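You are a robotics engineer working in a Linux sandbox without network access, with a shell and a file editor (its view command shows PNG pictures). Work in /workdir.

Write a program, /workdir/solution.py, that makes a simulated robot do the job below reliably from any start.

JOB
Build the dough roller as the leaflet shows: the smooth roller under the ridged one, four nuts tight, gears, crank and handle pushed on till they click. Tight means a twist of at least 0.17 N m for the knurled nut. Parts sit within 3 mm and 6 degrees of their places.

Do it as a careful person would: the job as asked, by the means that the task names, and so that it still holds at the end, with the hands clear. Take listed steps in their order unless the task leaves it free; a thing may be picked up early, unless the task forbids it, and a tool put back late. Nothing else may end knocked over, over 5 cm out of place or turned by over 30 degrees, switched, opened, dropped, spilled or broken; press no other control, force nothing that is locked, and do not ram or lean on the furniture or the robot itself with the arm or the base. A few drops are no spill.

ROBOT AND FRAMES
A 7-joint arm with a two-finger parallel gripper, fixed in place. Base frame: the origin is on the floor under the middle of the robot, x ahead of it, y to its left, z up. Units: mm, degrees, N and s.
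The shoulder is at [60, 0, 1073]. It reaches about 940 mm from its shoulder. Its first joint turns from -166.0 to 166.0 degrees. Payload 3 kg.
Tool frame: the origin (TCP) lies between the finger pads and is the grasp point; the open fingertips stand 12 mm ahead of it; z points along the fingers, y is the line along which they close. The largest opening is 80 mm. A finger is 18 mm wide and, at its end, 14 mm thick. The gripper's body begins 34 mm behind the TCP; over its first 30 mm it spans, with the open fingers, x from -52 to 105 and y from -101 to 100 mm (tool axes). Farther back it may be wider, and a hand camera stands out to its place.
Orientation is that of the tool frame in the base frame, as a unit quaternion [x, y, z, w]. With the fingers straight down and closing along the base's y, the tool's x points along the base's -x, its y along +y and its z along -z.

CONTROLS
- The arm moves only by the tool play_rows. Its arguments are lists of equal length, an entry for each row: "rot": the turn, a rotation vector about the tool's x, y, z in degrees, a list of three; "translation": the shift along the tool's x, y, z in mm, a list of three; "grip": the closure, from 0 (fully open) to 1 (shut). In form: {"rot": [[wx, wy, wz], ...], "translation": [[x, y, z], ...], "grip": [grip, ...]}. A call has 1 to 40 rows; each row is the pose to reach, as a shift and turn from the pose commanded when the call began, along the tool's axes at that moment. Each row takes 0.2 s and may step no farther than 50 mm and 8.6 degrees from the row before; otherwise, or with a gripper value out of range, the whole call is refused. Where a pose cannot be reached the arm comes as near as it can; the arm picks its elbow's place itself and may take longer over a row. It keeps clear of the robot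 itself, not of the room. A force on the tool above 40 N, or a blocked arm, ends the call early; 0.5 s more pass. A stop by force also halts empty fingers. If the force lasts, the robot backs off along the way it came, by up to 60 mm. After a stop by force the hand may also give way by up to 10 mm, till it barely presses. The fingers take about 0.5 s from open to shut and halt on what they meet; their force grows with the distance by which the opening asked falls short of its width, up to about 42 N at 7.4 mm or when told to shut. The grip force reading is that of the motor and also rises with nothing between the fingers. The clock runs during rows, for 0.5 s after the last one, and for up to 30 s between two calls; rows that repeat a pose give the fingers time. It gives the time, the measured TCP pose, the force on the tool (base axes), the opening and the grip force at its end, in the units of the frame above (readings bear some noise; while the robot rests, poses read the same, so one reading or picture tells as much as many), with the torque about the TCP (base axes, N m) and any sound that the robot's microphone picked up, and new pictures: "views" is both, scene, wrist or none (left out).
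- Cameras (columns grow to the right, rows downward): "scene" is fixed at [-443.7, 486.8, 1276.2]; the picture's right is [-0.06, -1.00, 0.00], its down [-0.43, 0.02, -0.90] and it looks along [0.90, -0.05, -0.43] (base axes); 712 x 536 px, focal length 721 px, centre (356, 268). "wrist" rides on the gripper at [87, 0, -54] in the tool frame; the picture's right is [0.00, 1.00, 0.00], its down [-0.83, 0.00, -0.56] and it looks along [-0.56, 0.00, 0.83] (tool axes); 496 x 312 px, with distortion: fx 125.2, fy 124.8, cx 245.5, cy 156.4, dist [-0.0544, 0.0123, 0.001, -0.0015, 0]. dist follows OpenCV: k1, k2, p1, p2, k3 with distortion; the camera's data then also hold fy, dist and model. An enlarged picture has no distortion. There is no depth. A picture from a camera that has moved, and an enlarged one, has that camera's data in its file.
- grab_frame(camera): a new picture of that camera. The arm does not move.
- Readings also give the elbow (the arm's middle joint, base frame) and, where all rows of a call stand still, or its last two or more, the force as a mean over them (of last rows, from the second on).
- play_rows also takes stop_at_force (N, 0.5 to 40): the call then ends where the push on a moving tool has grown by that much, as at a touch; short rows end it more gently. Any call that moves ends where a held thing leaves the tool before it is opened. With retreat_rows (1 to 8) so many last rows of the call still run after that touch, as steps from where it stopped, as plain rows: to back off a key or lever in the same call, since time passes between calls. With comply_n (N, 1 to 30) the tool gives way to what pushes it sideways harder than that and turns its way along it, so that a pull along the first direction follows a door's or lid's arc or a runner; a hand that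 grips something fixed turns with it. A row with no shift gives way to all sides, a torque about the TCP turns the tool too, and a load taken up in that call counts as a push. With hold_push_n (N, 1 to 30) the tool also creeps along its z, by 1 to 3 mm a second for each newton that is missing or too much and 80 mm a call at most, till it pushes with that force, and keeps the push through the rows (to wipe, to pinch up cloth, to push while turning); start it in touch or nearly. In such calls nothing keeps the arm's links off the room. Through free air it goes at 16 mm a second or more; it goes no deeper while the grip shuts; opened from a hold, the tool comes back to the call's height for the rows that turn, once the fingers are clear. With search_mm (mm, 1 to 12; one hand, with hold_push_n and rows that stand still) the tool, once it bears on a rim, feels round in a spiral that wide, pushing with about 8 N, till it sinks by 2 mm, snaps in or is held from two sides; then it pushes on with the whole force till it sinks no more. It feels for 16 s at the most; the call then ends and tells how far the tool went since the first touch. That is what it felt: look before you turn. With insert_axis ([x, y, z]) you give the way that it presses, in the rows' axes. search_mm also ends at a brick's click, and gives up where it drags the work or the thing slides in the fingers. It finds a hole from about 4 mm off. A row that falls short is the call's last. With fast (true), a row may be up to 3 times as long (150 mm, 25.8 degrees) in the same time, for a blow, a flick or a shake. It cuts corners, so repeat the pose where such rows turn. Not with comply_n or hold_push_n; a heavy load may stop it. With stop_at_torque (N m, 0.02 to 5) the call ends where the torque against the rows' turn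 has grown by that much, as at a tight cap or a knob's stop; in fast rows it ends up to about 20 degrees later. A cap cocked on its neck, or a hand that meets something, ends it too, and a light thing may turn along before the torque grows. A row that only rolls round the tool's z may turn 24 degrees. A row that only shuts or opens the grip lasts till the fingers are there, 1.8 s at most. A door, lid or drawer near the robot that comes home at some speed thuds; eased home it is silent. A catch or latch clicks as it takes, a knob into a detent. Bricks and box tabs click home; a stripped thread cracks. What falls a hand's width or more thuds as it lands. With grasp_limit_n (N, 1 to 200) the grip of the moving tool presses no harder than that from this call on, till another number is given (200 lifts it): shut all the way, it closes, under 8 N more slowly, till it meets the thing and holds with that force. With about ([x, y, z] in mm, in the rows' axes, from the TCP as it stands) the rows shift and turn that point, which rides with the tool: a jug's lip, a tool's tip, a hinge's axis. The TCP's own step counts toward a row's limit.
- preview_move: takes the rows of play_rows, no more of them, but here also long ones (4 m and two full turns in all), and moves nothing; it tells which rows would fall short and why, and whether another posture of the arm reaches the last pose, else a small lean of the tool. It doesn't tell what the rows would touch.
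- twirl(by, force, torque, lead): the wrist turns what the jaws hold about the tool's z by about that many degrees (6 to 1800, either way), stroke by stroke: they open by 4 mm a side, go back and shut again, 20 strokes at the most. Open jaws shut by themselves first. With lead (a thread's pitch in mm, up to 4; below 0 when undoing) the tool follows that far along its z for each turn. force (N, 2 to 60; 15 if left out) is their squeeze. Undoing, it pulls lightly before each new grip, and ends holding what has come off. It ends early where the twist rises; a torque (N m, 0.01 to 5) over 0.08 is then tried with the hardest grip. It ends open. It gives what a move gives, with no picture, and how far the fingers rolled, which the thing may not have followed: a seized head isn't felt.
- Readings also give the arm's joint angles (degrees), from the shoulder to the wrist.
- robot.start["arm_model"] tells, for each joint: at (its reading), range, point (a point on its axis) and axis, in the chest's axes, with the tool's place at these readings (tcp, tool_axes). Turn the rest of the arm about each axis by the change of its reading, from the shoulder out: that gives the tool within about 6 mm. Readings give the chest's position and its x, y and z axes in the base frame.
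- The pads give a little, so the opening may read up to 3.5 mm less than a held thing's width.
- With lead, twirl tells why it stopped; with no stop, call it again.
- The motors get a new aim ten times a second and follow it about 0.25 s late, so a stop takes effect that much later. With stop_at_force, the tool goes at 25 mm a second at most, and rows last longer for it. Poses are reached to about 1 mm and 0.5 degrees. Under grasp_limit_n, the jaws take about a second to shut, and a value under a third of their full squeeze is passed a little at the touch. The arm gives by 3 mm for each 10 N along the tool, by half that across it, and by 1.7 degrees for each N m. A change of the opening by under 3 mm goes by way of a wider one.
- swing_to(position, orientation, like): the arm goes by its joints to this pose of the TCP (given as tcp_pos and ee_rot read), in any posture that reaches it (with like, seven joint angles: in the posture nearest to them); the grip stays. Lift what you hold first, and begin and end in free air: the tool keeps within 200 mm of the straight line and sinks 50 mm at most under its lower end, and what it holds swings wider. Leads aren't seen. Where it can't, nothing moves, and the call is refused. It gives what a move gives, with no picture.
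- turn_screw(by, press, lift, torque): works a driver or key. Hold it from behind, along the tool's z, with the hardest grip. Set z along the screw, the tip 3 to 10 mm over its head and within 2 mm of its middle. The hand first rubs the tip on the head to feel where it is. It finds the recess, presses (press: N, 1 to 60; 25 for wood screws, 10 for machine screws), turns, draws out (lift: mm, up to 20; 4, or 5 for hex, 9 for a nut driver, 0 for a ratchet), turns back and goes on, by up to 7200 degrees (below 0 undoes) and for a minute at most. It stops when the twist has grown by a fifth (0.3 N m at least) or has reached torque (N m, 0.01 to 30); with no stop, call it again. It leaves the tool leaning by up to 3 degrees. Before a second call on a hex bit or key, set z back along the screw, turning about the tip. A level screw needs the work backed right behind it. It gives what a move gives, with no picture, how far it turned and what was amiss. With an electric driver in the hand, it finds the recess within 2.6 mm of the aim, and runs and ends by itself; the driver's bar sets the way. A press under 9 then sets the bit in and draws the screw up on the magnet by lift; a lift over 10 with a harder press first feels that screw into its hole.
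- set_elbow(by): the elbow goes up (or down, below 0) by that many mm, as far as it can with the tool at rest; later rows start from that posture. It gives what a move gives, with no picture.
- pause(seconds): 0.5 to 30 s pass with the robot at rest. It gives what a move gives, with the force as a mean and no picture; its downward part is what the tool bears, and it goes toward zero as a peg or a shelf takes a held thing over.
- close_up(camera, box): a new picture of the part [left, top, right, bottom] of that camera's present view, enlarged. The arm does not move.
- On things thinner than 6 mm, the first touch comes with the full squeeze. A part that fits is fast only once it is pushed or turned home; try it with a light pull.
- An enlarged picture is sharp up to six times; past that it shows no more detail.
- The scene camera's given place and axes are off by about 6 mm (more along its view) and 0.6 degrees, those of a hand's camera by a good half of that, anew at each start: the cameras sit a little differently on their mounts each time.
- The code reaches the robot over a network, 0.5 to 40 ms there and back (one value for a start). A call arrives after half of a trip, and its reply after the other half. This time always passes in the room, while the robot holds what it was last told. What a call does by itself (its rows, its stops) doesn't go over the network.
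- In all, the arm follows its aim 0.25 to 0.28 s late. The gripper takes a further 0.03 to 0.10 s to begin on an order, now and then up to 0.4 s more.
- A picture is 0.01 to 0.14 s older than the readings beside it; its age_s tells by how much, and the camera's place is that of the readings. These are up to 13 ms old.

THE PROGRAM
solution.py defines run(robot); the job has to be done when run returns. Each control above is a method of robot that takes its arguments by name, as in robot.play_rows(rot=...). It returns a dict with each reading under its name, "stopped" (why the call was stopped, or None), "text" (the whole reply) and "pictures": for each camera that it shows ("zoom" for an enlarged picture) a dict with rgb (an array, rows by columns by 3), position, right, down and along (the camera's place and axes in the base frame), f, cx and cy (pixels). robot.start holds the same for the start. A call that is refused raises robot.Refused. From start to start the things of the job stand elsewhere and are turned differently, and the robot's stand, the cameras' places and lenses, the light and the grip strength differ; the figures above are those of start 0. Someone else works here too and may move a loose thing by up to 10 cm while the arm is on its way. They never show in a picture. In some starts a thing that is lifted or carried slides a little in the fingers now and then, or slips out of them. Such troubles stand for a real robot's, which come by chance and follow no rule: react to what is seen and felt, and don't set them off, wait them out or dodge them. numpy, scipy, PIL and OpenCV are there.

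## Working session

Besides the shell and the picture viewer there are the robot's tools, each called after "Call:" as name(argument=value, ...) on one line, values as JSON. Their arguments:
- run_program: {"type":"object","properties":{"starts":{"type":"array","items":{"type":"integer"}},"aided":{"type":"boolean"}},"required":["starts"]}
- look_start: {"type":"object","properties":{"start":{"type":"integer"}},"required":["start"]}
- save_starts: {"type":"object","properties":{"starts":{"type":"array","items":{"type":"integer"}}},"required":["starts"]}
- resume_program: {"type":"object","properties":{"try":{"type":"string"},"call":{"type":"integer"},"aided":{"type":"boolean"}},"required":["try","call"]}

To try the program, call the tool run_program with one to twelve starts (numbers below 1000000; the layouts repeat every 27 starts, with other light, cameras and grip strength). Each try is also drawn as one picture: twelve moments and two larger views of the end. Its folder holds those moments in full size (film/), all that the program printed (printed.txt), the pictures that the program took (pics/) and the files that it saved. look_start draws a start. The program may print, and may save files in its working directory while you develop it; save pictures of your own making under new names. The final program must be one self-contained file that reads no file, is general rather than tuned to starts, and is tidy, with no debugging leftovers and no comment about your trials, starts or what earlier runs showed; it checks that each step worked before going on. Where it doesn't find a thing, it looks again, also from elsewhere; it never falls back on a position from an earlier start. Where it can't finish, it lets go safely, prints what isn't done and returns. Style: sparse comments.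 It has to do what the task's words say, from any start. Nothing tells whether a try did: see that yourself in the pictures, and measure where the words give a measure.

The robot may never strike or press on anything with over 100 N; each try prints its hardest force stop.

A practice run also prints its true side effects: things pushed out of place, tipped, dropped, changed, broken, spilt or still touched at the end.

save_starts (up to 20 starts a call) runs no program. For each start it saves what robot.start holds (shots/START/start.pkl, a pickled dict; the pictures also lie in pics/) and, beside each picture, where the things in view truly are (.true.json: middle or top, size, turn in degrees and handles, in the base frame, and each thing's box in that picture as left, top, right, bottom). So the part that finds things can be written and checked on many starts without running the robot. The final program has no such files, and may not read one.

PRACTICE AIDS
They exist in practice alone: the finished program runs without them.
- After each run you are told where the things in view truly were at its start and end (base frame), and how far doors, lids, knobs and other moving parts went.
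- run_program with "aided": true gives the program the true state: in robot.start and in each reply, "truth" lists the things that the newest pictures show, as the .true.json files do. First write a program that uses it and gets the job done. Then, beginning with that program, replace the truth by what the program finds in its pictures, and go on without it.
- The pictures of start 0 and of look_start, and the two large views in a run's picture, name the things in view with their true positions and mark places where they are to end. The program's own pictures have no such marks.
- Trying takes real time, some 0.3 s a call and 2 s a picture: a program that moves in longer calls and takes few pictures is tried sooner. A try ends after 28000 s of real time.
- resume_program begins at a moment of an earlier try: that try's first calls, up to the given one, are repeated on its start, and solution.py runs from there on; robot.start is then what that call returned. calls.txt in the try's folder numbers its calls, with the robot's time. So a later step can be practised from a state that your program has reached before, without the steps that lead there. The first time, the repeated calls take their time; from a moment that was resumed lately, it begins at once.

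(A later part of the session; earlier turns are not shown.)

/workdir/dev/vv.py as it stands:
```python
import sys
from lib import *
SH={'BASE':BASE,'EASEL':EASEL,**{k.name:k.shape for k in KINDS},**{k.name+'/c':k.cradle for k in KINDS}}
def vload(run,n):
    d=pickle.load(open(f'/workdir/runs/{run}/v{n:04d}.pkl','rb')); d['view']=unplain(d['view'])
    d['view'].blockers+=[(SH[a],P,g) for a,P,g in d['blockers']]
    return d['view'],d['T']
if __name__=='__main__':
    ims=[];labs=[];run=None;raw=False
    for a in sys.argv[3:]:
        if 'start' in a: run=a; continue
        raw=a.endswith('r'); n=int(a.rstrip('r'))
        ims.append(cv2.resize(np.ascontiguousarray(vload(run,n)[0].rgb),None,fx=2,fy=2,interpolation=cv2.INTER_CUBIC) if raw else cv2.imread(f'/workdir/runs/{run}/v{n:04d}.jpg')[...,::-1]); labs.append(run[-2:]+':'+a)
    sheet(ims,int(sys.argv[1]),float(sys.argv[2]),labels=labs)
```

```bash
cd /workdir/dev; cat src/j_job.py
```

```text
# ---------------------------------------------------------------- looking, carrying and picking

STATIONS = [(390, 90), (130, 90), (-130, 90), (-390, 90)]
MORE_STATIONS = [(-400, 0), (-250, 180), (250, 0), (400, 180)]
OVER_LOOSE = 88.0


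def grid(xs, ys):
    spots = np.array([(x, y, 0.0) for x in np.arange(*xs, 7) for y in np.arange(*ys, 7)])
    return spots[~EASEL.holds(spots + Z, -5)]


def centred(G):
    """The pads centre a nut that is held along its axis."""
    axis = np.sign(G[2, 2]) * Z
    if angle(G[:3, 2], axis) < 4 and norm(G[:2, 3]) < 3.5:
        return pose(G[2, 3] * Z, align(G[:3, 2], axis) @ G[:3, :3])
    return G


def alike(A, B):
    return norm(A[:3, 3] - B[:3, 3]) < 3 and norm(rotvec(inv(A) @ B)) < 3


class Handler:
    """Finds, picks up, carries and sets down parts. G is the tool's pose in the frame of the held part."""

    def __init__(self, robot):
        self.arm, self.world = Arm(robot), World()
        self.planner = Planner(self.arm, self.world)
        self.held, self.G, self.span = None, None, 0.0
        self.last_seen = {}

    def take_stock(self, wanted=KINDS, thorough=False):
        spots, views = grid((TABLE_TOP[0, 0], TABLE_TOP[1, 0]), (TABLE_TOP[0, 1], 270)), []
        for stations in (STATIONS, MORE_STATIONS):
            self.go(self.arm.over(self.arm.T, 300))
            views += survey(self.arm, stations)
            keep('survey', dict(views=views, frame=inv(self.arm.to_frame)))  # dev
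            update(self.world, views, spots, thorough=thorough)
            if not any(self.world.missing(kind) for kind in wanted):
                return
        if not thorough:
            update(self.world, views, spots, thorough=True)

    def vantages(self, place):
        """Takes the hand over a place, facing three ways in turn."""
        self.arm.aim_opening(80)
        outward = heading(place - self.arm.kinematics.shoulder)
        for spin in (outward, outward + 90, outward - 90):
            self.go(self.arm.within_reach(pose(place * [1, 0.7, 0] + turn(Z, spin) @ [-50, 0, 260], tool_axes(spin))))
            yield turn(Z, spin)

    def look_round(self, place, kind=None):
        """Looks over the things near a place, from further sides while one of this kind is missing."""
        place = np.array([*place[:2], 0.0])
        spots, views = grid(place[0] + np.array([-170, 170]), place[1] + np.array([-170, 170])), []
        heights = (0, -10) + (PLATE, 92, GUARD_TOP) * (norm(place - self.world.base[:3, 3]) < 200)
        for R in self.vantages(place):
            views += [self.arm.picture([place + R @ [ahead + 110 * a, 170 * b, 20] for a, b in SIGNS]) for ahead in (-70, 70)]
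            keep('round%d' % _state['calls'], dict(views=views, place=place))  # dev
            update(self.world, views, spots, heights, True)
            if not kind or not self.world.missing(kind):
                return

    def examine(self, thing):
        """Finds from three sides how a part lies, tilted or not; false if it is not there."""
        world, kind, place, views, close = self.world, thing.kind, thing.middle, [], []
        for R in self.vantages(place):
            views.append(self.arm.picture([place + R @ [100 * a, 160 * b, 0] for a, b in SIGNS]))
            close.append(self.photograph(around(kind.shape, thing.T, 30), thing))
        keep('exam%d' % _state['calls'], dict(views=views, close=close, T=thing.T, kind=kind.name, bodies=[(name_of(s), T) for s, T in world.bodies(thing)]))  # dev
        world.things.remove(thing)
        tilts = [(up, (kind.paint.mean(0) - kind.shape.corners).dot(up).max(), 360) for up in sphere(60)]
        spots, heights = grid(*place[:2, None] + [-42, 43]), {-10, 0, round(thing.corners[:, 2].min(), -1)}
        fits = [f for rests in (kind.rests, tilts) for f in locate(views, kind, spots, rests, heights, world, close, [thing.T])[:1]]
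        fit = max(fits, key=lambda f: f.share + 0.06 * (f is fits[0]), default=None)
        note('examined', kind.name, [f.share for f in fits], fit and fit.T[:3, 3] - thing.T[:3, 3], fit and fit.T[2, :3])  # dev
        if not fit or fit.share < kind.sharp - 0.15:
            world.phantoms.append(thing)
            return False
        show(close[0], kind.shape, fit.T)  # dev
        world.things.append(thing)
        world.place(thing, fit.T, fit.surety)
        thing.examined = True
        return True

    def find(self, kind):
        """Looks for a lost part: round the place where it last was, then everywhere."""
        world, place, known = self.world, self.last_seen.pop(kind, None), self.world.loose(kind)
        for near in [True, True] * (place is not None) + [False, False] * (not known):
            if near:
                self.look_round(place, kind)
            else:
                self.take_stock([kind], True)
            if any([self.examine(t) for t in world.loose(kind) if t not in known]):
                return
        world.phantoms = []
        if not world.loose(kind):
            raise Trouble('the %s was not found' % kind.name)

    def lose(self, thing, place, why):
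        self.world.things.remove(thing)
        self.last_seen[thing.kind] = place
        raise Trouble('the %s %s' % (thing.kind.name, why))

    def photograph(self, points, *subjects):
        """A picture round these points, which knows what may hide the subjects."""
        view = self.arm.picture(points)
        view.blockers += [(shape, T, -0.5) for shape, T in self.world.bodies(self.held, *subjects)]
        if self.held and self.held not in subjects:
            view.blockers.append((self.held.shape, self.arm.T @ inv(self.G), 1.0))
        return view

    def measure(self, thing):
        view = self.photograph(around(thing.shape, thing.T, 15), thing)
        fit = refine([view], thing.kind, thing.T, (4, 3, 2, 1.5, 1, 0.7), 25)
        fit.paint = colour_score([view], thing.kind.colour, apply(fit.T, thing.kind.paint)[None])[0]
        note('look', thing.kind.name, fit.share, fit.paint, 'moved', fit.T[:3, 3] - thing.T[:3, 3], rotvec(fit.T @ inv(thing.T)))  # dev
        show(view, thing.shape, fit.T)  # dev
        return view, fit

    def look_at(self, thing):
        view, fit = self.measure(thing)
        if fit.share < (0.45 if thing.examined else thing.kind.sharp) or fit.paint < 0.5 and fit.share < 0.8:
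            self.lose(thing, thing.middle, 'is not where it was')
        self.world.place(thing, *right_way_round([view], thing.kind, fit.T, thing.surety))
        self.world.note_cradle(thing)

    def slipped(self):
        return self.arm.width < self.span - 4

    def check_hold(self):
        if self.held and self.slipped():
            thing, self.held = self.held, None
            self.arm.grip(min(self.span + 6, 80))
            self.lose(thing, self.arm.T[:3, 3], 'slipped out')

    def measure_hold(self):
        """Measures how the held part lies in the fingers; false if the picture does not tell."""
        self.check_hold()
        thing, arm = self.held, self.arm
        T = arm.T @ inv(self.G)
        view = self.photograph(around(thing.shape, T, 12), thing)
        fit = fit_pose([view], thing.shape, T, (2, 0.7, 2, 1, 3, 1), arm.T, reaches=(3, 2, 1.5, 1, 0.7, 0.5), tries=12, good=0.8)
        if fit.share < thing.kind.sharp:
            wide = fit_pose([view], thing.shape, T, (6, 1, 6, 3, 12, 3), arm.T, reaches=(5, 3, 2, 1.5, 1, 0.7, 0.5), tries=30, good=0.8)
            fit = wide if wide.share > fit.share + 0.1 else fit
        note('hold', thing.kind.name, fit.share, fit.x, fit.sigma)  # dev
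        show(view, thing.shape, fit.T)  # dev
        if fit.share > 0.4 and thing.kind is HANDLE:
            fit.T, thing.surety = right_way_round([view], HANDLE, fit.T, thing.surety)
        if fit.share > 0.4:
            self.G = centred(inv(fit.T) @ arm.T) if thing.kind is NUT else inv(fit.T) @ arm.T
        return fit.share > 0.4

    def go(self, T):
        """Takes the hand to T by the lowest clear way."""
        arm = self.arm
        points = self.world.points(self.held)
        far = norm((T[:3, 3] - arm.T[:3, 3])[:2]) > 60

        def room(poses):
            poses = np.array(poses)
            lo, hi = jaw_boxes(0, max(arm.width, 80 * (1 - arm.closure)))
            least = hand_room(points, poses, 0, max(arm.width, 80 * (1 - arm.closure)))
            lowest = box_corners(poses, lo.repeat(len(poses), 0), hi.repeat(len(poses), 0))[..., 2].min(1)
            if self.held:
                carried = poses @ inv(self.G)
                lowest = np.minimum(lowest, (self.held.shape.corners @ carried[:, 2, :3].T).min(0) + carried[:, 2, 3])
                least = np.minimum(least, load_room(points, carried, self.held.shape))
            return np.minimum(least, lowest + 22 - OVER_LOOSE * far)

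        need = 22.0 if far else min(22.0, *(room([arm.T, T]) - 1))
        for height in np.arange(min(arm.T[2, 3], T[2, 3]), 440, 20):
            rows = [raised(arm.T, height)] + arm.arc(raised(arm.T, height), raised(T, height))
            rows += [between(A, B, 2)[0] for A, B in zip(rows, rows[1:])]
            if room(rows).min() >= need and arm_room(points, arm.kinematics.solve(rows)[2]).min() > 0:
                break
        arrived = arm.travel(T, height)
        note('go', T[:3, 3], 'height', height, 'off', arm.off(T), np.round(arm.q), arm.stopped)  # dev
        self.check_hold()
        if not arrived:
            raise Trouble('the arm did not get where it should')

    def pick(self, thing, choice):
        arm = self.arm
        arm.aim_opening(choice.opening)
        thing.untouched = thing.examined = False
        above = choice.above(45)
        if arm.off(above)[0] > 35 or arm.off(above)[1] > 6:
            self.go(above)
        free = arm.play(line(arm.T, above, 5) + line(above, choice.above(30), 8))
        free = free and arm.move(choice.tool, 5, stop_at_force=7)
        if free and arm.off(choice.tool)[0] > 1.3:
            arm.move(choice.tool)
        note('at grasp', arm.T[:3, 3] - choice.tool[:3, 3], arm.force, arm.stopped)  # dev
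        if arm.off(choice.tool)[0] < 3:
            G = inv(choice.T) @ arm.T
            arm.grip(0)
            note('gripped', arm.width, choice.width, arm.force)  # dev
            if abs(arm.width - choice.width + 0.7) < 3.5:
                self.held, self.span, self.G = thing, arm.width, G @ pose((0, (inv(G) @ choice.G)[1, 3], 0))
                on_base = norm((thing.middle - self.world.base[:3, 3])[:2]) < 110
                if thing.way[2] < 0.5:
                    arm.shift(45 * thing.way, 4, comply_n=2)
                else:
                    arm.shift(max(45, (ROD_TOP + 15 - thing.corners[:, 2].min()) * on_base) * Z, 10)
                thing.way = Z
                return self.check_hold()
            arm.grip(choice.opening)
        thing.failed.append(choice.tool)
        arm.shift(50 * between_fingers(thing.way, arm.T), 10)
        self.look_round(thing.middle)
        raise Trouble('the fingers did not get hold of the ' + thing.kind.name)

    def set_down(self, choice=None):
        """Lowers the held part till it rests, and lets go; the place is chosen anew if the hold does not suit it."""
        arm, thing, planner = self.arm, self.held, self.planner
        for _ in range(3):
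            if not choice or not alike(choice.G, self.G):
                choice = (choice and planner.as_held(thing, Seat([choice.T], Z, 27), self.G, self.span)
                          or planner.down_as_held(thing, self.G, self.span) or planner.down_anyhow(thing, self.G, self.span))
            self.go(shifted(choice.T @ self.G, 45 * Z))
            self.measure_hold()
            if alike(choice.G, self.G):
                break
        goal = choice.T @ self.G
        arm.play(line(arm.T, shifted(goal, 35 * Z), 5) + line(shifted(goal, 35 * Z), shifted(goal, -5 * Z), 5), stop_at_force=6)
        for _ in range(2):
            if arm.T[2, 3] > goal[2, 3] + 6 and not self.slipped():
                note('  early', arm.T[:3, 3] - goal[:3, 3], arm.force)  # dev
                arm.move(raised(goal, arm.T[2, 3] + 3))
                arm.move(shifted(goal, -5 * Z), 3, stop_at_force=6)
        self.check_hold()
        note('set down', thing.kind.name, arm.T[:3, 3] - goal[:3, 3], arm.force, desc(choice))  # dev
        if arm.T[2, 3] > goal[2, 3] + 6:
            self.world.unknown.append(pose((*choice.T[:2, 3], 0)))
            arm.shift(50 * Z, 10)
            raise Trouble('something lies where the %s was to be set down' % thing.kind.name)
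        settled = at_rest(thing.kind, choice.T, choice.T[:3, 3] + 100 * Z)
        thing.put(min(settled, key=lambda T: norm(T - choice.T), default=choice.T))
        thing.failed, self.held = [], None
        arm.grip(choice.opening)
        arm.shift(60 * Z, 12)

    def stroke(self, thing, spot, way):
        """Presses the shut fingertips on this spot of a part and draws them along; false if they do not get onto it."""
        arm, points = self.arm, self.world.points(thing)
        sides = [turn(Z, a) @ unit(np.cross(Z, way)) for a in (0, 45, -45, 90, -90, 135, -135, 180)]
        leans = [0 * Z] + [tilt * side for tilt in (20, 35, 50) for side in sides]
        for lean, spin in itertools.product(leans, (90, -90, 0, 180, 45, -45, 135, -135)):
            R = tool_axes(heading(way) + spin, lean)
            tips = np.array([(9 * a, 14 * b, 12) for a, b in SIGNS]) @ R.T
            tool = pose(spot - tips[tips[:, 2] < tips[:, 2].min() + 1].mean(0), R)
            path = np.array([tool, shifted(tool, way), shifted(tool, 40 * Z)])
            _, slack, forearm = arm.kinematics.solve(path)
            if hand_room(points, path, 0, 0).min() > 1.5 and slack.min() > 2 and arm_room(points, forearm).min() > 0:
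                note('  stroke', thing.kind.name, spot, way, lean, spin)  # dev
                arm.aim_opening(0)
                self.go(shifted(tool, 25 * Z))
                met = not arm.play(line(arm.T, shifted(tool, 6 * Z), 5) + line(shifted(tool, 6 * Z), shifted(tool, -4 * Z), 1), stop_at_force=3)
                note('  on it', arm.T[:3, 3] - tool[:3, 3], arm.force, tail(arm))  # dev
                if met:
                    arm.shift(way, 2, stop_at_force=18, hold_push_n=7, insert_axis=(-Z @ R).tolist())
                    note('  stroked', arm.T[:3, 3] - tool[:3, 3], arm.force, tail(arm))  # dev
                arm.shift(60 * Z, 15)
                arm.grip(45)
                return met
        return False

    def pull_clear(self, thing):
        """Draws a part toward the open and into reach; one on the table only along the board's edge."""
        skin, others = apply(thing.T, thing.shape.skin), cKDTree(self.world.points(thing))
        beside = off_board(thing.middle)

        def merit(d):
            edge = 30 - 5 * abs(off_board(thing.middle + d) - beside) if beside > 0 else 15 - off_board(skin + d).max()
            far = max(norm((thing.middle + d - self.arm.kinematics.shoulder)[:2]) - 740, 0)
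            return min(others.query(skin + d)[0].min(), edge, 45) - far

        way = max((50 * turn(Z, a) @ X for a in range(0, 360, 30)), key=lambda d: merit(d / 4) + merit(d / 2) + merit(d))
        front = skin[skin @ unit(way) > (skin @ unit(way)).max() - 14]
        if not any(self.stroke(thing, part[part[:, 2] > part[:, 2].max() - 1.5].mean(0), way) for part in (skin, front)):
            self.lose(thing, thing.middle, 'cannot be grasped as it lies')
        thing.put(shifted(thing.T, 0.6 * way))
        thing.untouched = False

    def approach(self, plan):
        self.arm.aim_opening(plan.pick.opening)
        self.go(plan.pick.above(65))
        self.look_at(plan.thing)

    def carry_out(self, plan):
        self.pick(plan.thing, plan.pick)
        self.measure_hold()
        if not plan.final:
            self.set_down(plan.place)

    def clear_site(self, steps):
        for thing, fits in self.planner.hemmed_in(steps):
            plan = self.planner.staged(thing, fits, away=True)
            note('hemmed', thing.kind.name, thing.T[:3, 3], bool(plan))  # dev
            if plan:
                thing.free = True
                self.approach(plan)
                plan = self.planner.renewed(plan) or self.planner.staged(thing, fits, away=True)
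            if plan:
                self.carry_out(plan)

    def fetch(self, kind, seat):
        """Ends with a part of this kind in hand, held so that it can go to the seat."""
        planner, fits, seen = self.planner, None, None
        for _ in range(14):
            if not self.world.loose(kind) or kind in self.last_seen:
                self.find(kind)
            things = self.world.loose(kind)
            things = [t for t in things if norm(t.T[:3, 3] - seat.poses[0][:3, 3]) < 32] or things
            fits = fits or planner.fits(things[0], seat)
            plan = seen and (seen.thing.kind is kind and planner.direct(seen.thing, fits) or planner.renewed(seen)) or planner.plan(things, fits)
            if not plan:
                if things[0].examined:
                    self.pull_clear(things[0])
                if not self.examine(things[0]):
                    self.last_seen[kind] = things[0].middle
                seen = None
                continue
            note('plan', plan.thing.kind.name, plan.final, plan.pick.width, plan.pick.G[:3, 3], desc(plan.pick), desc(plan.place))  # dev
            if not seen or seen.thing is not plan.thing or self.arm.off(plan.pick.above(65))[0] > 40:
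                self.approach(plan)
                seen = plan
                continue
            self.carry_out(plan)
            if plan.final:
                return
            seen = None
        raise Trouble('no grasp of the %s suits its place' % kind.name)
```

```bash
cd /workdir/dev; cat src/f_arm.py; for r in /workdir/runs/024_*; do echo "== $r $(grep -c 'hardest press\|leant' $r/texts.txt)"; grep TROUBLE $r/log.txt | cut -c1-130; done
```

```text
# ---------------------------------------------------------------- arm

CAMERA = np.array([87.0, 0.0, -53.0])
SIGHT = unit([-0.56, 0.0, 0.83])
BODY = [((-20, -103, -128), (20, 103, -34)), ((-44, -44, -255), (44, 44, -100)), ((-32, -32, -100), (32, 32, -86)),
        ((-52, -17, -85), (-29, 17, -39)), ((69, -15, -82), (107, 15, -41)),
        ((28, -6, -100), (52, 6, -75)), ((50, -6, -90), (76, 6, -64))]


def hand_boxes(opening):
    """Low and high corners of the hand's boxes in the tool's frame; the first four are the fingers."""
    w = opening / 2
    fingers = [((-9, w, -8), (9, w + 14, 12)), ((-9, -w - 14, -8), (9, -w, 12)),
               ((-10.5, w + 1, -34), (10.5, w + 26, -8)), ((-10.5, -w - 26, -34), (10.5, -w - 1, -8))]
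    return np.array(fingers + BODY, float)


def hand_shape(opening):
    s = Shape()
    for lo, hi in hand_boxes(opening)[:5]:
        s.box(lo, hi, edges=False)
    return s.done()


def spin_of(T):
    """The heading that the hand's camera would look along with the lean taken out."""
    x, z = T[..., :3, 0], T[..., :3, 2]
    return heading((z - Z) * x[..., 2:] / (z[..., 2:] - 1) - x)


def tool_axes(spin, lean=(0, 0, 0)):
    return turn(lean) @ turn(Z, spin) @ DOWN


class Kinematics:
    """The arm's joints, in the frame that to_frame leads to from the robot's."""

    def __init__(self, start, to_frame):
        model = start['arm_model']
        chest = to_frame @ pose(start['chest position'], np.array(start['chest axes']).T)
        self.rest = np.array(model['at'], float)
        self.range = np.array(model['range'], float)
        self.range[3, 0] = 30.0
        self.points = apply(chest, model['point'])
        self.axes = unit(np.array(model['axis']) @ chest[:3, :3].T)
        self.tool = to_frame @ pose(start['tcp_pos'], Rotation.from_quat(start['ee_rot']).as_matrix())
        self.shoulder, self.ahead = self.points[0], heading(chest[:3, 0])

    def forward(self, q):
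        R, t = np.tile(np.eye(3), (len(q), 1, 1)), np.zeros((len(q), 3))
        points, axes = [], []
        for j in range(7):
            points.append(R @ self.points[j] + t)
            axes.append(R @ self.axes[j])
            R = R @ Rotation.from_rotvec(np.radians(q[:, j] - self.rest[j])[:, None] * self.axes[j]).as_matrix()
            t = points[-1] - R @ self.points[j]
        return R @ self.tool[:3, :3], R @ self.tool[:3, 3] + t, np.stack(points, 1), np.stack(axes, 1)

    def solve(self, poses):
        """Joint angles, room to the joints' ends (below 0: out of reach), and the centres of balls that cover the forearm."""
        poses = np.asarray(poses).reshape(-1, 4, 4)
        q = np.tile([0.0, 25, 0, 105, 0, 50, 0], (len(poses), 1))
        azimuth = heading(poses[:, :3, 3] - 150 * poses[:, :3, 2] - self.shoulder)
        q[:, 0] = wrap(azimuth - self.ahead)
        q[:, 6] = wrap(azimuth - spin_of(poses) + 45) - 45
        ease = np.array([1, 1, 0.6, 1, 1, 1, 1])
        for _ in range(20):
            R, p, points, axes = self.forward(q)
            miss = np.hstack([(poses[:, :3, 3] - p) / 300,
                              Rotation.from_matrix(poses[:, :3, :3] @ R.transpose(0, 2, 1)).as_rotvec()])
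            J = np.concatenate([np.cross(axes, p[:, None] - points) / 300, axes], 2) * ease[:, None]
            step = np.degrees(J @ np.linalg.solve(J.transpose(0, 2, 1) @ J + 1e-3 * np.eye(6), miss[..., None]))[..., 0] * ease
            q = np.clip(q + step / np.maximum(1, np.abs(step).max(1, keepdims=True) / 20), *self.range.T)
        room = np.minimum(q - self.range[:, 0], self.range[:, 1] - q).min(1)
        error = 300 * np.linalg.norm(miss, axis=1)
        spine = np.stack([points[:, 5] + k * (points[:, 3] - points[:, 5]) for k in (0, 0.25, 0.5)], 1)
        balls = np.hstack([spine, spine + 62 * axes[:, 5:6]])
        # With the forearm nearly along the tool, the wrist may lie far round the tool's axis.
        swing = np.radians(np.clip(56 - 2 * q[:, 5:6], 0, 80)) * R[:, :, 2]
        swung = [(balls[:, ::3] - p[:, None]) @ Rotation.from_rotvec(k * swing).as_matrix() + p[:, None] for k in (-1, 1)]
        return q, np.where(error < 1, room, -error), np.hstack([balls] + swung)


def between(A, B, count):
    turning = rotvec(B[:3, :3] @ A[:3, :3].T)
    return [pose(A[:3, 3] + k * (B[:3, 3] - A[:3, 3]), turn(turning * k) @ A[:3, :3])
            for k in (np.arange(count) + 1) / count]


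def line(A, B, step=40.0):
    return between(A, B, int(max(norm(B[:3, 3] - A[:3, 3]) / step, norm(rotvec(inv(A) @ B)) / 8)) + 1)


class Arm:
    """The robot's arm and hand camera, with poses in a frame of choice."""

    def __init__(self, robot):
        self.robot = robot
        self.camera = View(robot.start['pictures']['wrist'])
        self.mount, self.cast = np.eye(4), None
        self.reply, self.heard = robot.start, ''
        self.to_frame = np.eye(4)
        self.rebase(np.eye(4))
        self.aim_opening(self.width)

    def rebase(self, T):
        self.to_frame = inv(T) @ self.to_frame
        self.kinematics = Kinematics(self.robot.start, self.to_frame)
        self.take(self.reply)

    def take(self, reply):
        self.reply, self.time = reply, reply['time_s']
        self.T = self.to_frame @ pose(reply['tcp_pos'], Rotation.from_quat(reply['ee_rot']).as_matrix())
        self.width, self.squeeze = reply['grip_width'], reply['grip_force']
        self.force = self.to_frame[:3, :3] @ reply.get('mean force', reply['wrist_force'])
        self.q = np.array(reply['joint angles'], float)
        self.stopped = reply.get('stopped')
        self.text = reply.get('text', '').lower()
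        self.heard += ''.join(row for row in self.text.splitlines() if row.startswith('heard'))
        return not self.stopped

    def play(self, poses, **options):
        """Runs through these tool poses and comes to rest; false if the robot stopped on the way."""
        while poses:
            back = inv(self.T)
            rows, poses = [back @ T for T in poses[:38]], poses[38:]
            rows += rows[-1:] * 2
            if not self.take(self.robot.play_rows(rot=[rotvec(D).tolist() for D in rows],
                                                  translation=[D[:3, 3].tolist() for D in rows],
                                                  grip=[self.closure] * len(rows), **options)):
                return False
            if poses:
                poses = line(self.T, poses[0], 45) + poses[1:]
        return True

    def move(self, T, step=40.0, **options):
        return self.play(line(self.T, T, step), **options)

    def shift(self, d, step=40.0, **options):
        return self.move(shifted(self.T, d), step, **options)

    def roll(self, degrees, step=8.0):
        return self.play([self.T @ pose(R=turn(Z, a)) for a in np.linspace(0, degrees, int(abs(degrees) / step) + 2)[1:]])

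    def twist(self, readings):
        """The mean torque on the resting tool about the upright."""
        return np.mean([self.robot.pause(seconds=0.5)['moment'][2] for _ in range(readings)])

    def off(self, T):
        return norm(T[:3, 3] - self.T[:3, 3]), norm(rotvec(inv(T) @ self.T))

    def push(self, direction, force, **options):
        """Bears on something with a steady force."""
        return self.play([self.T], hold_push_n=force, insert_axis=(direction @ self.T[:3, :3]).tolist(), **options)

    def aim_opening(self, opening):
        self.closure = float(np.clip(1 - opening / 80, 0, 1))

    def grip(self, opening, **options):
        self.aim_opening(opening)
        return self.play([self.T], **options)

    def clicked(self):
        return max(self.heard.rfind('snap'), self.heard.rfind('click')) > self.heard.rfind('pop')

    def reaches(self, T, room=3.0):
        return self.kinematics.solve(T)[1].min() > room

    def within_reach(self, T, room=6.0, most=400):
        inward = unit((self.kinematics.shoulder - T[:3, 3]) * [1, 1, 0])
        poses = [shifted(T, d * inward) for d in np.linspace(0, most, 17)]
        return poses[int(np.argmax(self.kinematics.solve(poses)[1] > room))]

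    def over(self, T, height):
        return T if T[2, 3] >= height else self.within_reach(raised(T, height), 1.0, 64)

    def travel(self, T, height):
        """Up to that height, round the shoulder, and down to T; false if it did not get there."""
        start, over = self.over(self.T, height), self.over(T, height)
        rising = line(self.T, start, 30) + [start] if start[2, 3] > self.T[2, 3] + 3 else []
        if not self.play(rising + self.arc(start, over)):
            return False
        like = self.kinematics.solve(over)[0][0]
        if self.off(over)[0] > 12 or self.off(over)[1] > 4:
            note('swing', self.off(over), self.q, like)  # dev
            if not self.swing(over, like):
                return False
        elif abs(self.q[2] - like[2]) > 30:
            self.take(self.robot.set_elbow(by=150))
            note('elbow', self.off(over), self.q, like)  # dev
        return T[2, 3] > height - 3 and self.off(T)[0] < 5 or self.play(line(self.T, over, 10) + line(over, T, 30))

    def swing(self, T, like):
        T = inv(self.to_frame) @ T
        try:
            return self.take(self.robot.swing_to(position=T[:3, 3].tolist(), like=like.tolist(),
                                                 orientation=Rotation.from_matrix(T[:3, :3]).as_quat().tolist()))
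        except self.robot.Refused:
            return False

    def arc(self, A, B):
        centre = self.kinematics.shoulder
        ends = []
        for T, near in ((A, -self.q[6]), (B, -self.kinematics.solve(B)[0][0, 6])):
            d = T[:3, 3] - centre
            azimuth = self.kinematics.ahead + wrap(heading(d) - self.kinematics.ahead)
            lean = turn(Z, -azimuth) @ rotvec(align(-Z, T[:3, 2]))
            ends.append(np.array([azimuth, norm(d[:2]), d[2], near + wrap(spin_of(T) - azimuth - near), *lean]))

        def at(k):
            s = ends[0] + k * (ends[1] - ends[0])
            about = turn(Z, s[0])
            return pose(centre + about @ [s[1], 0, s[2]], about @ tool_axes(s[3], s[4:]))

        probe = [at(k) for k in np.linspace(0, 1, 7)]
        need = max(max(norm(a[:3, 3] - b[:3, 3]) / 44, norm(rotvec(inv(a) @ b)) / 8) for a, b in zip(probe, probe[1:]))
        steps = np.ones(int(6 * need) + 1)
        if len(steps) > 1:
            steps = np.concatenate([[0.5], steps[1:], [0.5]])
        return [at(k) for k in np.cumsum(steps) / steps.sum()]

    def view(self, picture):
        view = View(picture, self.mount, [(hand_shape(self.width), self.T, 1.5)], self.cast, self.to_frame)
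        view.hand = (self.T, self.width)  # dev
        return view

    def wide_picture(self):
        return self.view(self.robot.grab_frame(camera='wrist')['pictures']['wrist'])

    def picture(self, points, zoom=6.0):
        """An enlarged picture of the hand's camera round these points."""
        q = (apply(inv(self.T), points) - CAMERA) @ np.column_stack([Y, np.cross(SIGHT, Y), SIGHT])
        xy = q[:, :2] / np.maximum(q[:, 2:], 20)
        r2 = np.minimum((xy ** 2).sum(1, keepdims=True), 4)
        camera = self.camera
        uv = xy * (1 + r2 * (camera.dist[0] + r2 * camera.dist[1])) * camera.focal + camera.centre
        size = np.array([camera.width, camera.height], float)
        uv = np.clip(uv, 0, size)
        half = size / 2 * np.clip((np.ptp(uv, axis=0) / size).max(), 1 / zoom, 0.95)
        middle = np.clip((uv.min(0) + uv.max(0)) / 2, half, size - half)
        reply = self.robot.close_up(camera='wrist', box=[*(middle - half).tolist(), *(middle + half).tolist()])
        return self.view(reply['pictures']['zoom'])
== /workdir/runs/024_start26 0
[874 1906 1822] TROUBLE the crank handle did not stay in its place
[898 1953 1849] TROUBLE the crank handle slipped out
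[921 1998 1877] TROUBLE the crank handle slipped out
[965 2081 1952] TROUBLE the crank handle did not go into its place
[967 2084 1955] TROUBLE the crank handle is not where it was
[1054 2235 2080] TROUBLE the crank handle did not go into its place
[1129 2364 2193] TROUBLE the crank handle did not go into its place
[1198 2481 2286] TROUBLE something lies where the crank handle was to be set down
[1209 2496 2296] TROUBLE something lies where the crank handle was to be set down
[1220 2513 2307] TROUBLE something lies where the crank handle was to be set down
[1229 2528 2316] TROUBLE something lies where the crank handle was to be set down
== /workdir/runs/024_start27 0
[478 1081 1132] TROUBLE a nut did not get tight
[500 1162 1203] TROUBLE a nut did not get tight
[522 1245 1275] TROUBLE a nut did not get tight
[544 1347 1373] TROUBLE a nut did not get tight
[566 1431 1454] TROUBLE a nut did not get tight
[588 1508 1528] TROUBLE a nut did not get tight
[610 1624 1649] TROUBLE a nut did not get tight
[632 1706 1729] TROUBLE a nut did not get tight
== /workdir/runs/024_start30 0
[210 392 443] TROUBLE the middle block slipped out
[231 440 482] TROUBLE the middle block slipped out
[305 586 600] TROUBLE the cap block slipped out
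[795 1819 1801] TROUBLE the gear slipped out
== /workdir/runs/024_start31 0
== /workdir/runs/024_start32 0
[63 115 247] TROUBLE the feed block is not where it was
[766 1706 1706] TROUBLE something lies where the gear was to be set down
[810 1779 1769] TROUBLE the gear did not go into its place
[812 1783 1774] TROUBLE the gear is not where it was
== /workdir/runs/024_start35 0
[41 84 223] TROUBLE the knurled nut is not where it was
[127 240 315] TROUBLE the tall block slipped out
[294 542 561] TROUBLE the ridged roller slipped out
== /workdir/runs/024_start39 0
[176 325 391] TROUBLE the middle block is not where it was
[255 462 503] TROUBLE the cap block slipped out
== /workdir/runs/024_start40 0
[455 1034 1018] TROUBLE the knurled nut is not where it was
[550 1316 1245] TROUBLE the knurled nut is not where it was
[567 1337 1257] TROUBLE the knurled nut is not where it was
[666 1461 1317] TROUBLE the knurled nut was not found
[740 1549 1363] TROUBLE the knurled nut was not found
[830 1655 1415] TROUBLE the knurled nut was not found
[906 1748 1465] TROUBLE the knurled nut was not found
[980 1837 1513] TROUBLE the knurled nut was not found
[1054 1928 1559] TROUBLE the knurled nut was not found
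== /workdir/runs/024_start42 0
[57 112 250] TROUBLE the outlet ramp is not where it was
[91 184 324] TROUBLE the feed block is not where it was
[153 300 413] TROUBLE the tall block slipped out
[347 628 648] TROUBLE the cap block slipped out
== /workdir/runs/024_start43 0
== /workdir/runs/024_start53 0
[136 268 381] TROUBLE the tall block slipped out
[158 312 417] TROUBLE the tall block slipped out
[296 573 624] TROUBLE the cap block slipped out
[1099 1981 2226] TROUBLE the gear slipped out
[1111 2006 2239] TROUBLE the knurled nut slipped out
== /workdir/runs/024_start73 0
[67 131 272] TROUBLE the knurled nut slipped out
[102 200 312] TROUBLE the arm did not get where it should
[104 204 316] TROUBLE the feed block is not where it was
[1064 1897 2052] TROUBLE the knurled nut is not where it was
[1134 2010 2110] TROUBLE the knurled nut slipped out
[1206 2144 2196] TROUBLE the knurled nut did not go into its place
```

```bash
cd /workdir/dev; W=190 ./L 024_start26 | awk -F'[][ ]' '$2>=835 && $2<=1000' | grep -v "\] go " | head -90
```

```text
[836 1851 1779] hold roller crank 0.95 [-0.63 -0.47 -0.59 0.2 0.2 0.05] [0.26 0.13 0.2 0.35 0.51 0.31]
[837 1851 1780] base now 0.83 352 [0.16 -0.63 -0.08 0.15] [0.15 0.18 0.16 0.21]
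[839 1854 1781] before [24.19 -0.41 -0.39] 0.08 None
[840 1856 1782] at [14.01 -0.99 -0.19] 0.31 [0.63 1.2 -0.6] TOUCH
[841 1858 1785] at [-0.84 -0.16 -0.1] 0.25 [3.88 1.74 -0.76] heard: snap
[841 1858 1785] strained [-0.84 -0.16 -0.1] [3.88 1.74 -0.76] (-0.01 -0.04 -0.03)
[842 1859 1787] eased [-0.91 -0.23 -0.1] [2.84 0.05 -0.53] (-0.02 -0.01 -0.02) 
[843 1861 1788] released 69.40 [0.28 0.04 -0.12] 
[846 1869 1791] base now 0.77 267 [-0.48 0.18 0.08 0.07] [0.33 0.27 0.33 0.25]
[847 1869 1793] crank now 0.90 177 [-0.9 0.24 0. -0.38 -0.01 0.] [100.1 0.17 71.17] 44.62
[848 1869 1794] placed roller crank 0.84 177 0.74 [0.23 0.06 0.91] [0.7 -0.03 0.36] [100.32 0.23 72.08]
[848 1869 1794] STEP crank handle
[848 1869 1795] plan crank handle True 19.00 [0. 0. 6.] c0.8 tilt0 lean(-0.0 -0.0) spin-179 z21 op34 sh0 | c1.1 tilt30 lean(+0.0 +0.5) spin-0 z44 op25 sh0 |
[851 1875 1797] look crank handle 0.80 0.91 moved [0.19 1.06 0.01] [0.01 -0.01 -1.24]
[851 1875 1797] twin crank handle -2.01 0.02 1.00
[851 1875 1797] plan crank handle True 19.00 [0. 0. 6.] c0.8 tilt0 lean(+0.0 -0.0) spin180 z21 op34 sh0 | c0.8 tilt15 lean(+0.0 +0.3) spin180 z45 op25 sh0 |
[854 1881 1799] at grasp [0.03 -0.32 -0.85] [0.21 0.07 0.2] None
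[855 1883 1799] gripped 18.10 19.00 [-0.01 0.04 -0.09]
[857 1885 1801] hold crank handle 0.84 [0.59 0.16 -0.33 -0.03 -0.06 -0.11] [0.8 0.19 0.63 0.99 0.94 0.47]
[857 1885 1801] twin crank handle 4.13 2.00 1.00
[859 1888 1804] crank now 0.90 177 [-0.16 0.13 -0. 0.04 -0. 0.01] [99.94 0.26 71.26] 44.66
[859 1888 1804] fit c1.1 tilt15 lean(+0.0 +0.3) spin180 z44 op24 sh0 |
[862 1892 1807] hold crank handle 0.85 [0.07 -0.05 -0.32 0.01 -0.36 0.19] [0.78 0.18 0.61 0.99 0.94 0.47]
[862 1892 1807] twin crank handle 4.11 3.50 0.97
[863 1892 1807] crank now 0.77 47 [0.5 -0.19 -0.05 0.48 -0. -0.] [100.44 0.17 71.09] 45.14
[865 1895 1809] before [30.99 1.82 -0.03] 0.38 None
[866 1897 1811] at [7.59 -0.69 0.15] 0.27 [0.47 0.46 -0.54] 
[867 1899 1813] at [-2.24 -0.35 0.25] 0.14 [1.49 0.63 0.41] heard: snap
[867 1899 1813] strained [-2.24 -0.35 0.25] [1.49 0.63 0.41] (0.05 -0.06 -0.04)
[868 1901 1815] eased [-2.17 -0.28 0.25] [1.01 0.35 0.38] (0.04 -0.07 -0.03) 
[869 1902 1817] released 24.50 [-0.14 1.21 2.04] 
[872 1906 1819] base now 0.80 120 [-0.18 0.08 0.02 -0.] [0.45 0.41 0.35 0.32]
[873 1906 1821] crank now 0.48 179 [-0.14 0.05 -0.09 2.07 0.03 0.] [100.3 0.26 71.14] 95.21
[874 1906 1822] placed crank handle 0.11 83 0.00 [5.47 0.47 -0.88] [-0. -0.08 -0.04] [145.42 -31.82 37.62]
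[874 1906 1822] TROUBLE the crank handle did not stay in its place
[876 1913 1824] elbow (3.98 0.28) [-48.9 23.1 -22.4 97.9 9.9 61.3 -5.6] [-68.61 21.56 0. 97.93 0.02 60.62 0.31]
[878 1913 1825] found crank handle 1.53 0.92 [153.93 10.96 9.29] [0. 0.21 0.98]
[878 1913 1825] twin crank handle 0.00 0.00 0.98
[886 1925 1829] elbow (2.12 0.19) [-49.8 41.1 -22.4 69.5 15.4 72.2 86.9] [-64.81 38.92 0. 70.2 0.03 70.93 93.76]
[888 1925 1834] found crank handle 1.15 0.60 [147.95 6.56 15.01] [-0. 0.05 1.]
[888 1925 1834] twin crank handle 1.43 0.00 1.00
[888 1925 1838] found crank handle 0.97 0.60 [148. 6.55 15.01] [-0. -0.84 0.55]
[888 1925 1838] twin crank handle 1.43 0.00 0.55
[888 1925 1838] examined crank handle (0.60 0.60) [-5.98 -4.4 5.72] [-0. 0.05 1.]
[888 1925 1839] plan crank handle True 19.00 [0. 0. 3.] c4.3 tilt30 lean(-0.5 +0.0) spin180 z18 op34 sh0 | c0.9 tilt30 lean(-0.5 +0.0) spin-180 z41 op25 sh0 |
[891 1942 1843] look crank handle 0.92 0.81 moved [2.28 -0.7 4.82] [0.02 8.82 1.16]
[891 1942 1843] twin crank handle 4.04 1.43 0.99
[891 1942 1843] plan crank handle True 19.00 [12. 0. 3.] c0.9 tilt24 lean(-0.4 -0.0) spin-179 z21 op34 sh0 | c0.7 tilt15 lean(-0.3 +0.0) spin-180 z42 op25 sh0 |
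[895 1948 1845] at grasp [-0.69 -0.85 -0.58] [0.18 0. 0.05] None
[896 1950 1846] gripped 18.40 19.00 [-0.08 -0.16 -0.1]
[898 1953 1849] TROUBLE the crank handle slipped out
[901 1958 1851] found crank handle 1.62 0.99 [152.35 0.5 9.48] [-0. 0.06 1.]
[901 1958 1851] twin crank handle 0.00 0.00 1.00
[910 1969 1859] found crank handle 1.28 0.82 [152.43 -3.5 20.31] [-0.11 0. 0.99]
[910 1969 1859] twin crank handle 0.00 0.00 0.99
[910 1969 1863] found crank handle 1.43 0.87 [152.51 -3.5 20.28] [-0.17 0.17 -0.97]
[910 1969 1863] twin crank handle 0.00 0.00 -0.97
[910 1969 1863] examined crank handle (0.82 0.87) [0.08 -4.01 10.83] [-0.11 0. 0.99]
[910 1969 1864] plan crank handle True 19.00 [12. 0. 0.] c1.2 tilt21 lean(-0.4 +0.0) spin177 z19 op34 sh0 | c0.7 tilt15 lean(-0.3 +0.0) spin-180 z39 op25 sh0 |
[913 1986 1868] look crank handle 0.93 0.91 moved [-1.38 0.58 -0.45] [0.17 2.54 0.31]
[913 1986 1868] twin crank handle 3.86 0.00 0.99
[913 1986 1868] plan crank handle True 19.00 [12. 0. 0.] c1.4 tilt24 lean(-0.4 +0.0) spin177 z18 op34 sh0 | c0.7 tilt15 lean(-0.3 +0.0) spin-180 z39 op25 sh0 |
[916 1991 1870] at grasp [0.68 -0.18 0.25] [-0. 0.2 0.22] None
[917 1993 1871] gripped 17.70 19.00 [0.12 0.11 0.02]
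[919 1995 1874] hold crank handle 0.62 [8.13 0.08 2.38 -0.24 0.54 -0.85] [1.38 0.19 1.04 2.9 0.82 0.94]
[919 1995 1874] twin crank handle 5.00 3.50 0.99
[921 1998 1877] TROUBLE the crank handle slipped out
[924 2002 1879] found crank handle 1.56 0.97 [168.94 -2.51 9.47] [-0. 0.07 1.]
[924 2002 1879] twin crank handle 0.00 0.00 1.00
[933 2013 1887] found crank handle 1.41 0.81 [169.27 -2.8 9.42] [0. 0. 1.]
[933 2013 1887] twin crank handle -0.10 0.00 1.00
[933 2013 1892] found crank handle 1.41 0.81 [169.27 -2.8 9.42] [0. 0. 1.]
[933 2013 1892] twin crank handle -0.10 0.00 1.00
[933 2013 1892] examined crank handle (0.81 0.81) [0.33 -0.29 -0.05] [-0. -0. 1.]
[933 2013 1893] plan crank handle True 19.00 [-6. 0. 6.] c3.5 tilt0 lean(+0.0 -0.0) spin171 z15 op34 sh0 | c2.1 tilt30 lean(+0.0 +0.5) spin-0 z44 op25 sh0 |
[936 2030 1897] look crank handle 0.71 0.91 moved [-2.41 1.05 0.02] [0. 0. 0.16]
[936 2030 1898] twin crank handle -2.44 0.10 1.00
[936 2030 1898] plan crank handle True 19.00 [12. 0. 6.] c1.1 tilt0 lean(+0.0 -0.0) spin171 z15 op34 sh0 | c0.7 tilt15 lean(+0.0 +0.3) spin180 z44 op25 sh0 |
[939 2037 1900] at grasp [-0.8 -0.36 0.43] [-0.12 0.16 -0.05] None
[940 2038 1901] gripped 18.10 19.00 [0.15 -0.08 -0.17]
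[942 2040 1905] hold crank handle 0.70 [0.2 -0.07 0.34 0.02 0.17 -0.12] [1.32 0.35 1.24 0.99 1.32 0.66]
[942 2040 1905] twin crank handle 3.94 2.34 1.00
[944 2043 1910] crank now 0.35 177 [-0.26 0.01 0.05 -0.34 -0. -0.] [100.18 0.22 71.12] -51.20
[944 2043 1910] fit c0.4 tilt15 lean(-0.0 +0.3) spin180 z45 op24 sh0 |
[947 2049 1916] hold crank handle 0.84 [4.74 0.21 -4.18 -0.25 -14.92 0.24] [1.09 0.37 1.15 2.81 1.69 0.58]
[947 2049 1916] twin crank handle 4.46 3.50 0.93
[948 2049 1917] crank now 0.00 0 [0. 0. 0. 0. 0. 0.] [100.44 0.17 71.09] 45.14
[951 2054 1924] crank now 0.38 159 [0.24 0.02 -0.1 0.54 -0. 0.02] [100.68 0.07 71.06] -80.33
[951 2054 1924] fit c3.2 tilt34 lean(+0.3 +0.5) spin176 z40 op24 sh0 |
[954 2060 1931] hold crank handle 0.73 [1.72 0.1 -1.29 0.05 -13.75 -0.17] [2.3 0.46 2.49 2.78 5.71 1.53]
```

```bash
cd /workdir/dev; for r in /workdir/runs/024_*; do echo "== $r"; W=170 ./L $(basename $r) | grep -A3 "strained" | grep -v "\] go \|^--" | sed 's/^\[\([0-9]*\) [0-9]* [0-9]*\]/\1/' | tail -7; done 2>/dev/null | head -100
```

```text
== /workdir/runs/024_start26
820 released 45.10 [0.02 0.04 0.19] 
841 strained [-0.84 -0.16 -0.1] [3.88 1.74 -0.76] (-0.01 -0.04 -0.03)
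842 eased [-0.91 -0.23 -0.1] [2.84 0.05 -0.53] (-0.02 -0.01 -0.02) 
843 released 69.40 [0.28 0.04 -0.12] 
867 strained [-2.24 -0.35 0.25] [1.49 0.63 0.41] (0.05 -0.06 -0.04)
868 eased [-2.17 -0.28 0.25] [1.01 0.35 0.38] (0.04 -0.07 -0.03) 
869 released 24.50 [-0.14 1.21 2.04] 
== /workdir/runs/024_start27
== /workdir/runs/024_start30
824 released 46.30 [0.06 0.13 -0.11] 
843 strained [1.05 -0.45 0.1] [4.04 -2.95 -0.11] (0.00 -0.02 -0.04)
844 eased [1.05 -0.45 0.1] [-0.23 -0.42 0.33] (-0.02 -0.02 -0.02) 
845 released 69.30 [0.23 0.25 0.09] 
869 strained [-1.69 0.22 -0.26] [2.64 2.09 -0.16] (-0.01 0.00 -0.05)
870 eased [-1.69 0.08 -0.16] [2.02 1.83 -0.32] (0.02 0.05 -0.01) 
871 released 23.30 [0.47 -0.06 -0.03] 
== /workdir/runs/024_start31
625 released 45.20 [0.18 -0.29 -0.41] 
645 strained [-0.73 -0.76 0.08] [1.34 -0.78 -0.4] (0.03 0.01 -0.02)
646 eased [-0.73 -0.76 0.08] [0.23 -0.23 -0.15] (0.05 0.02 -0.01) 
647 released 69.10 [0.44 -0.45 -0.06] 
671 strained [-0.51 -0.5 1.02] [4.09 0.59 -0.99] (0.00 0.02 -0.03)
672 eased [-0.58 -0.57 1.02] [3.39 0.62 -0.34] (0.02 0.04 0.01) 
673 released 24.00 [0.42 -0.05 -0.32] 
== /workdir/runs/024_start32
843 released 45.70 [0.55 -0.15 -0.15] 
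877 strained [-0.71 0.17 0.78] [2.1 -1.49 -2.32] (0.07 0.01 -0.12)
878 eased [-1.41 -0.03 0.38] [1.9 -1.92 -3.43] (0.03 0.04 -0.11) 
879 released 69.30 [0.43 -0.3 -0.64] 
902 strained [-2.34 0.27 -0.57] [1.52 0.32 -0.68] (0.05 -0.03 -0.10)
903 eased [-2.24 0.27 -0.47] [0.11 0.36 0.19] (0.06 0.06 -0.07) 
904 released 24.30 [-0.15 -0.04 -0.05] 
== /workdir/runs/024_start35
755 released 45.50 [-0.02 0.02 -0.03] 
774 strained [-0.4 -0.64 -0.54] [1.12 0.04 -1.76] (0.11 0.07 0.01)
775 eased [-0.4 -0.54 -0.64] [0.76 -0.08 -1.24] (0.04 0.06 0.01) 
776 released 69.50 [-0.04 0.05 -0.03] 
799 strained [-1.63 0.14 -0.25] [2.09 -0.94 -2.06] (-0.06 0.00 0.04)
800 eased [-1.63 0.14 -0.15] [2.1 -1.53 -1.73] (-0.06 -0.01 0.04) 
801 released 24.00 [0.3 -0.34 -0.55] 
== /workdir/runs/024_start39
694 released 44.90 [0.04 0.01 -0.16] 
743 strained [0.18 -0.16 -0.18] [2.55 -0.57 -3.51] (0.02 0.11 -0.18)
744 eased [0.18 -0.16 -0.18] [2.79 -0.4 -3.5] (-0.03 0.12 -0.17) 
745 released 69.50 [0.44 0.03 -0.71] 
769 strained [1.86 -0.19 -0.49] [4.5 -0.09 -0.23] (0.04 0.01 0.00)
770 eased [1.86 -0.05 -0.59] [3.57 -0.5 0.33] (0.05 -0.02 0.01) 
771 released 23.70 [0.34 -0.25 0.25] 
== /workdir/runs/024_start40
== /workdir/runs/024_start42
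926 released 45.40 [0.11 0.08 -0.29] 
945 strained [0.64 -0.34 -0.32] [2.6 -0.33 -2.09] (-0.07 -0.01 0.04)
946 eased [0.64 -0.34 -0.32] [3.08 -0.39 -1.2] (-0.01 -0.01 0.01) 
947 released 69.20 [0.5 -0.32 -0.25] 
970 strained [-2.11 0.1 -0.53] [1.77 -0.54 -0.49] (0.03 -0.03 0.09)
971 eased [-2.04 0.03 -0.33] [1.32 0.07 -0.38] (0.00 0.01 0.03) 
972 released 23.70 [0.22 -0.16 -0.19] 
== /workdir/runs/024_start43
579 released 45.30 [-0.35 -0.19 -0.1] 
601 strained [-0.84 -1.34 -0.83] [4.38 -1.07 -2.55] (-0.01 0.02 -0.01)
602 eased [-0.84 -1.24 -0.83] [4.22 -1.2 -2.7] (-0.06 0.04 -0.05) 
603 released 69.10 [0.18 0.19 0.06] 
628 strained [-2.68 -0.34 0.1] [2.05 -2.23 -1.52] (-0.08 0.01 0.08)
629 eased [-2.78 -0.24 0.1] [1.4 -2.4 -2.08] (-0.08 0.01 0.08) 
630 released 23.00 [0.33 0.32 0.36] 
== /workdir/runs/024_start53
1412 swing (52.71 36.72) [-80.6 87.9 44. 6.3 -11.8 106.1 -116.5] [-67.54 39.57 0.01 81.79 0.05 58.63 -112.44]
1450 strained [-0.57 0.15 -0.51] [3.08 0.84 -2.33] (-0.02 0.05 0.07)
1451 eased [-0.57 0.15 -0.51] [2.58 -0.48 -1.87] (-0.03 0.05 0.06) 
1452 released 69.60 [0.59 0.07 -0.11] 
1476 strained [-1.89 -0.52 0.12] [3.37 1.5 -0.46] (-0.04 0.01 0.01)
1477 eased [-1.89 -0.67 0.22] [2.72 1.05 -0.1] (-0.03 -0.01 -0.02) 
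1478 released 24.00 [0.38 0.03 -0.09] 
== /workdir/runs/024_start73
1507 released 45.40 [-0.17 -0.2 0.02] 
1526 strained [0.2 -0.01 -0.45] [1.05 -1.17 0.42] (0.05 0.01 -0.19)
1527 eased [0.2 -0.01 -0.45] [1.12 -2.16 0.57] (0.00 0.04 -0.21) 
1528 released 69.50 [-0.17 -0.41 -0.07] 
1551 strained [-1.26 -0.05 0.42] [3.35 0.56 -0.46] (0.03 -0.02 -0.01)
1552 eased [-1.26 -0.05 0.32] [2.52 -0.48 -0.52] (-0.02 0.02 0.05) 
1553 released 24.30 [0.66 -0.07 0.12] 
```

```bash
cd /workdir/runs/024_start26; grep -n "heard" texts.txt | tail -20 | cut -c1-200; head -c 1500 texts.txt; ls | head; cd /workdir/dev; python vv.py 3 1.0 024_start26 859 862 863 872 873 874
```

```text
9199:heard: snap
9436:heard: snap
9687:heard: snap
9956:heard: snap
9999:heard: pop, pop
10763:heard: snap
#1 grab_frame {'camera': 'scene'}

#2 play_rows {'rot': (14, [0.0, 0.0, 56.99]), 'translation': (14, [36.17, -270.51, -55.6]), 'grip': (14, 0.0)}
time_s: 3.6
tcp_pos: [358.5, -457.2, 1073.0]
ee_rot: [0.476, 0.879, 0.0, -0.001]
wrist_force: [-0.1, 0.5, -0.7]
mean force: [-0.34, -0.27, 0.02]
moment: [0.01, 0.02, 0.0]
grip_width: 80.1
grip_force: 0.0
joint angles: [-24.9, -0.3, -31.9, 118.5, -0.3, 61.8, 0.3]
elbow: [105.9, -69.1, 1389.0]
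joints allow a turn about the tool's z of: [110.0, -200.0]
chest position: [-0.0, 0.0, 1073.0]
chest axes: [[1.0, 0.0, 0.0], [0.0, 1.0, 0.0], [0.0, 0.0, 1.0]]
#3 set_elbow {'by': 150}
time_s: 4.4
tcp_pos: [358.5, -457.1, 1073.0]
ee_rot: [0.476, 0.879, 0.0, -0.001]
wrist_force: [-0.1, 0.4, -0.1]
moment: [0.0, -0.02, 0.01]
grip_width: 80.1
grip_force: 0.0
joint angles: [-24.8, -0.3, -31.9, 118.6, -0.3, 61.8, 0.3]
elbow: [105.9, -69.1, 1389.0]
out of reach, approached as far as the arm can: row 1
chest position: [-0.0, 0.0, 1073.0]
chest axes: [[1.0, 0.0, 0.0], [0.0, 1.0, 0.0], [0.0, 0.0, 1.0]]
#4 grab_frame {'camera': 'wrist'}

#5 close_up {'camera': 'wrist', 'box': [144.79957213021305, 98.71033693881768, 338.34245629689264, 220.45505439850322]}

#6 play_rows {'rot': (14, [-18.55, -15.0, 77.18]), 'translation': (14, [-30.92, 80.59, 39.58]), 'grip': (14, 0.0)}
time_s: 8.2
tcp_pos: [441.4, -438.6, 1032.4]
ee_rot: [0.908, 0.373, 0.072, 0.177]
wrist_force: [0.4, -1.1, 1.1]
mean force: [-0.14, 0.34, 0.33]
moment: [-0.02, 0.02, 0.0]
grip_width: 80.1
gricalls.txt
exam888.pkl
exam910.pkl
exam933.pkl
exam979.pkl
film
film.png
log.txt
pics
printed.txt
```

View /workdir/pics/a.jpg

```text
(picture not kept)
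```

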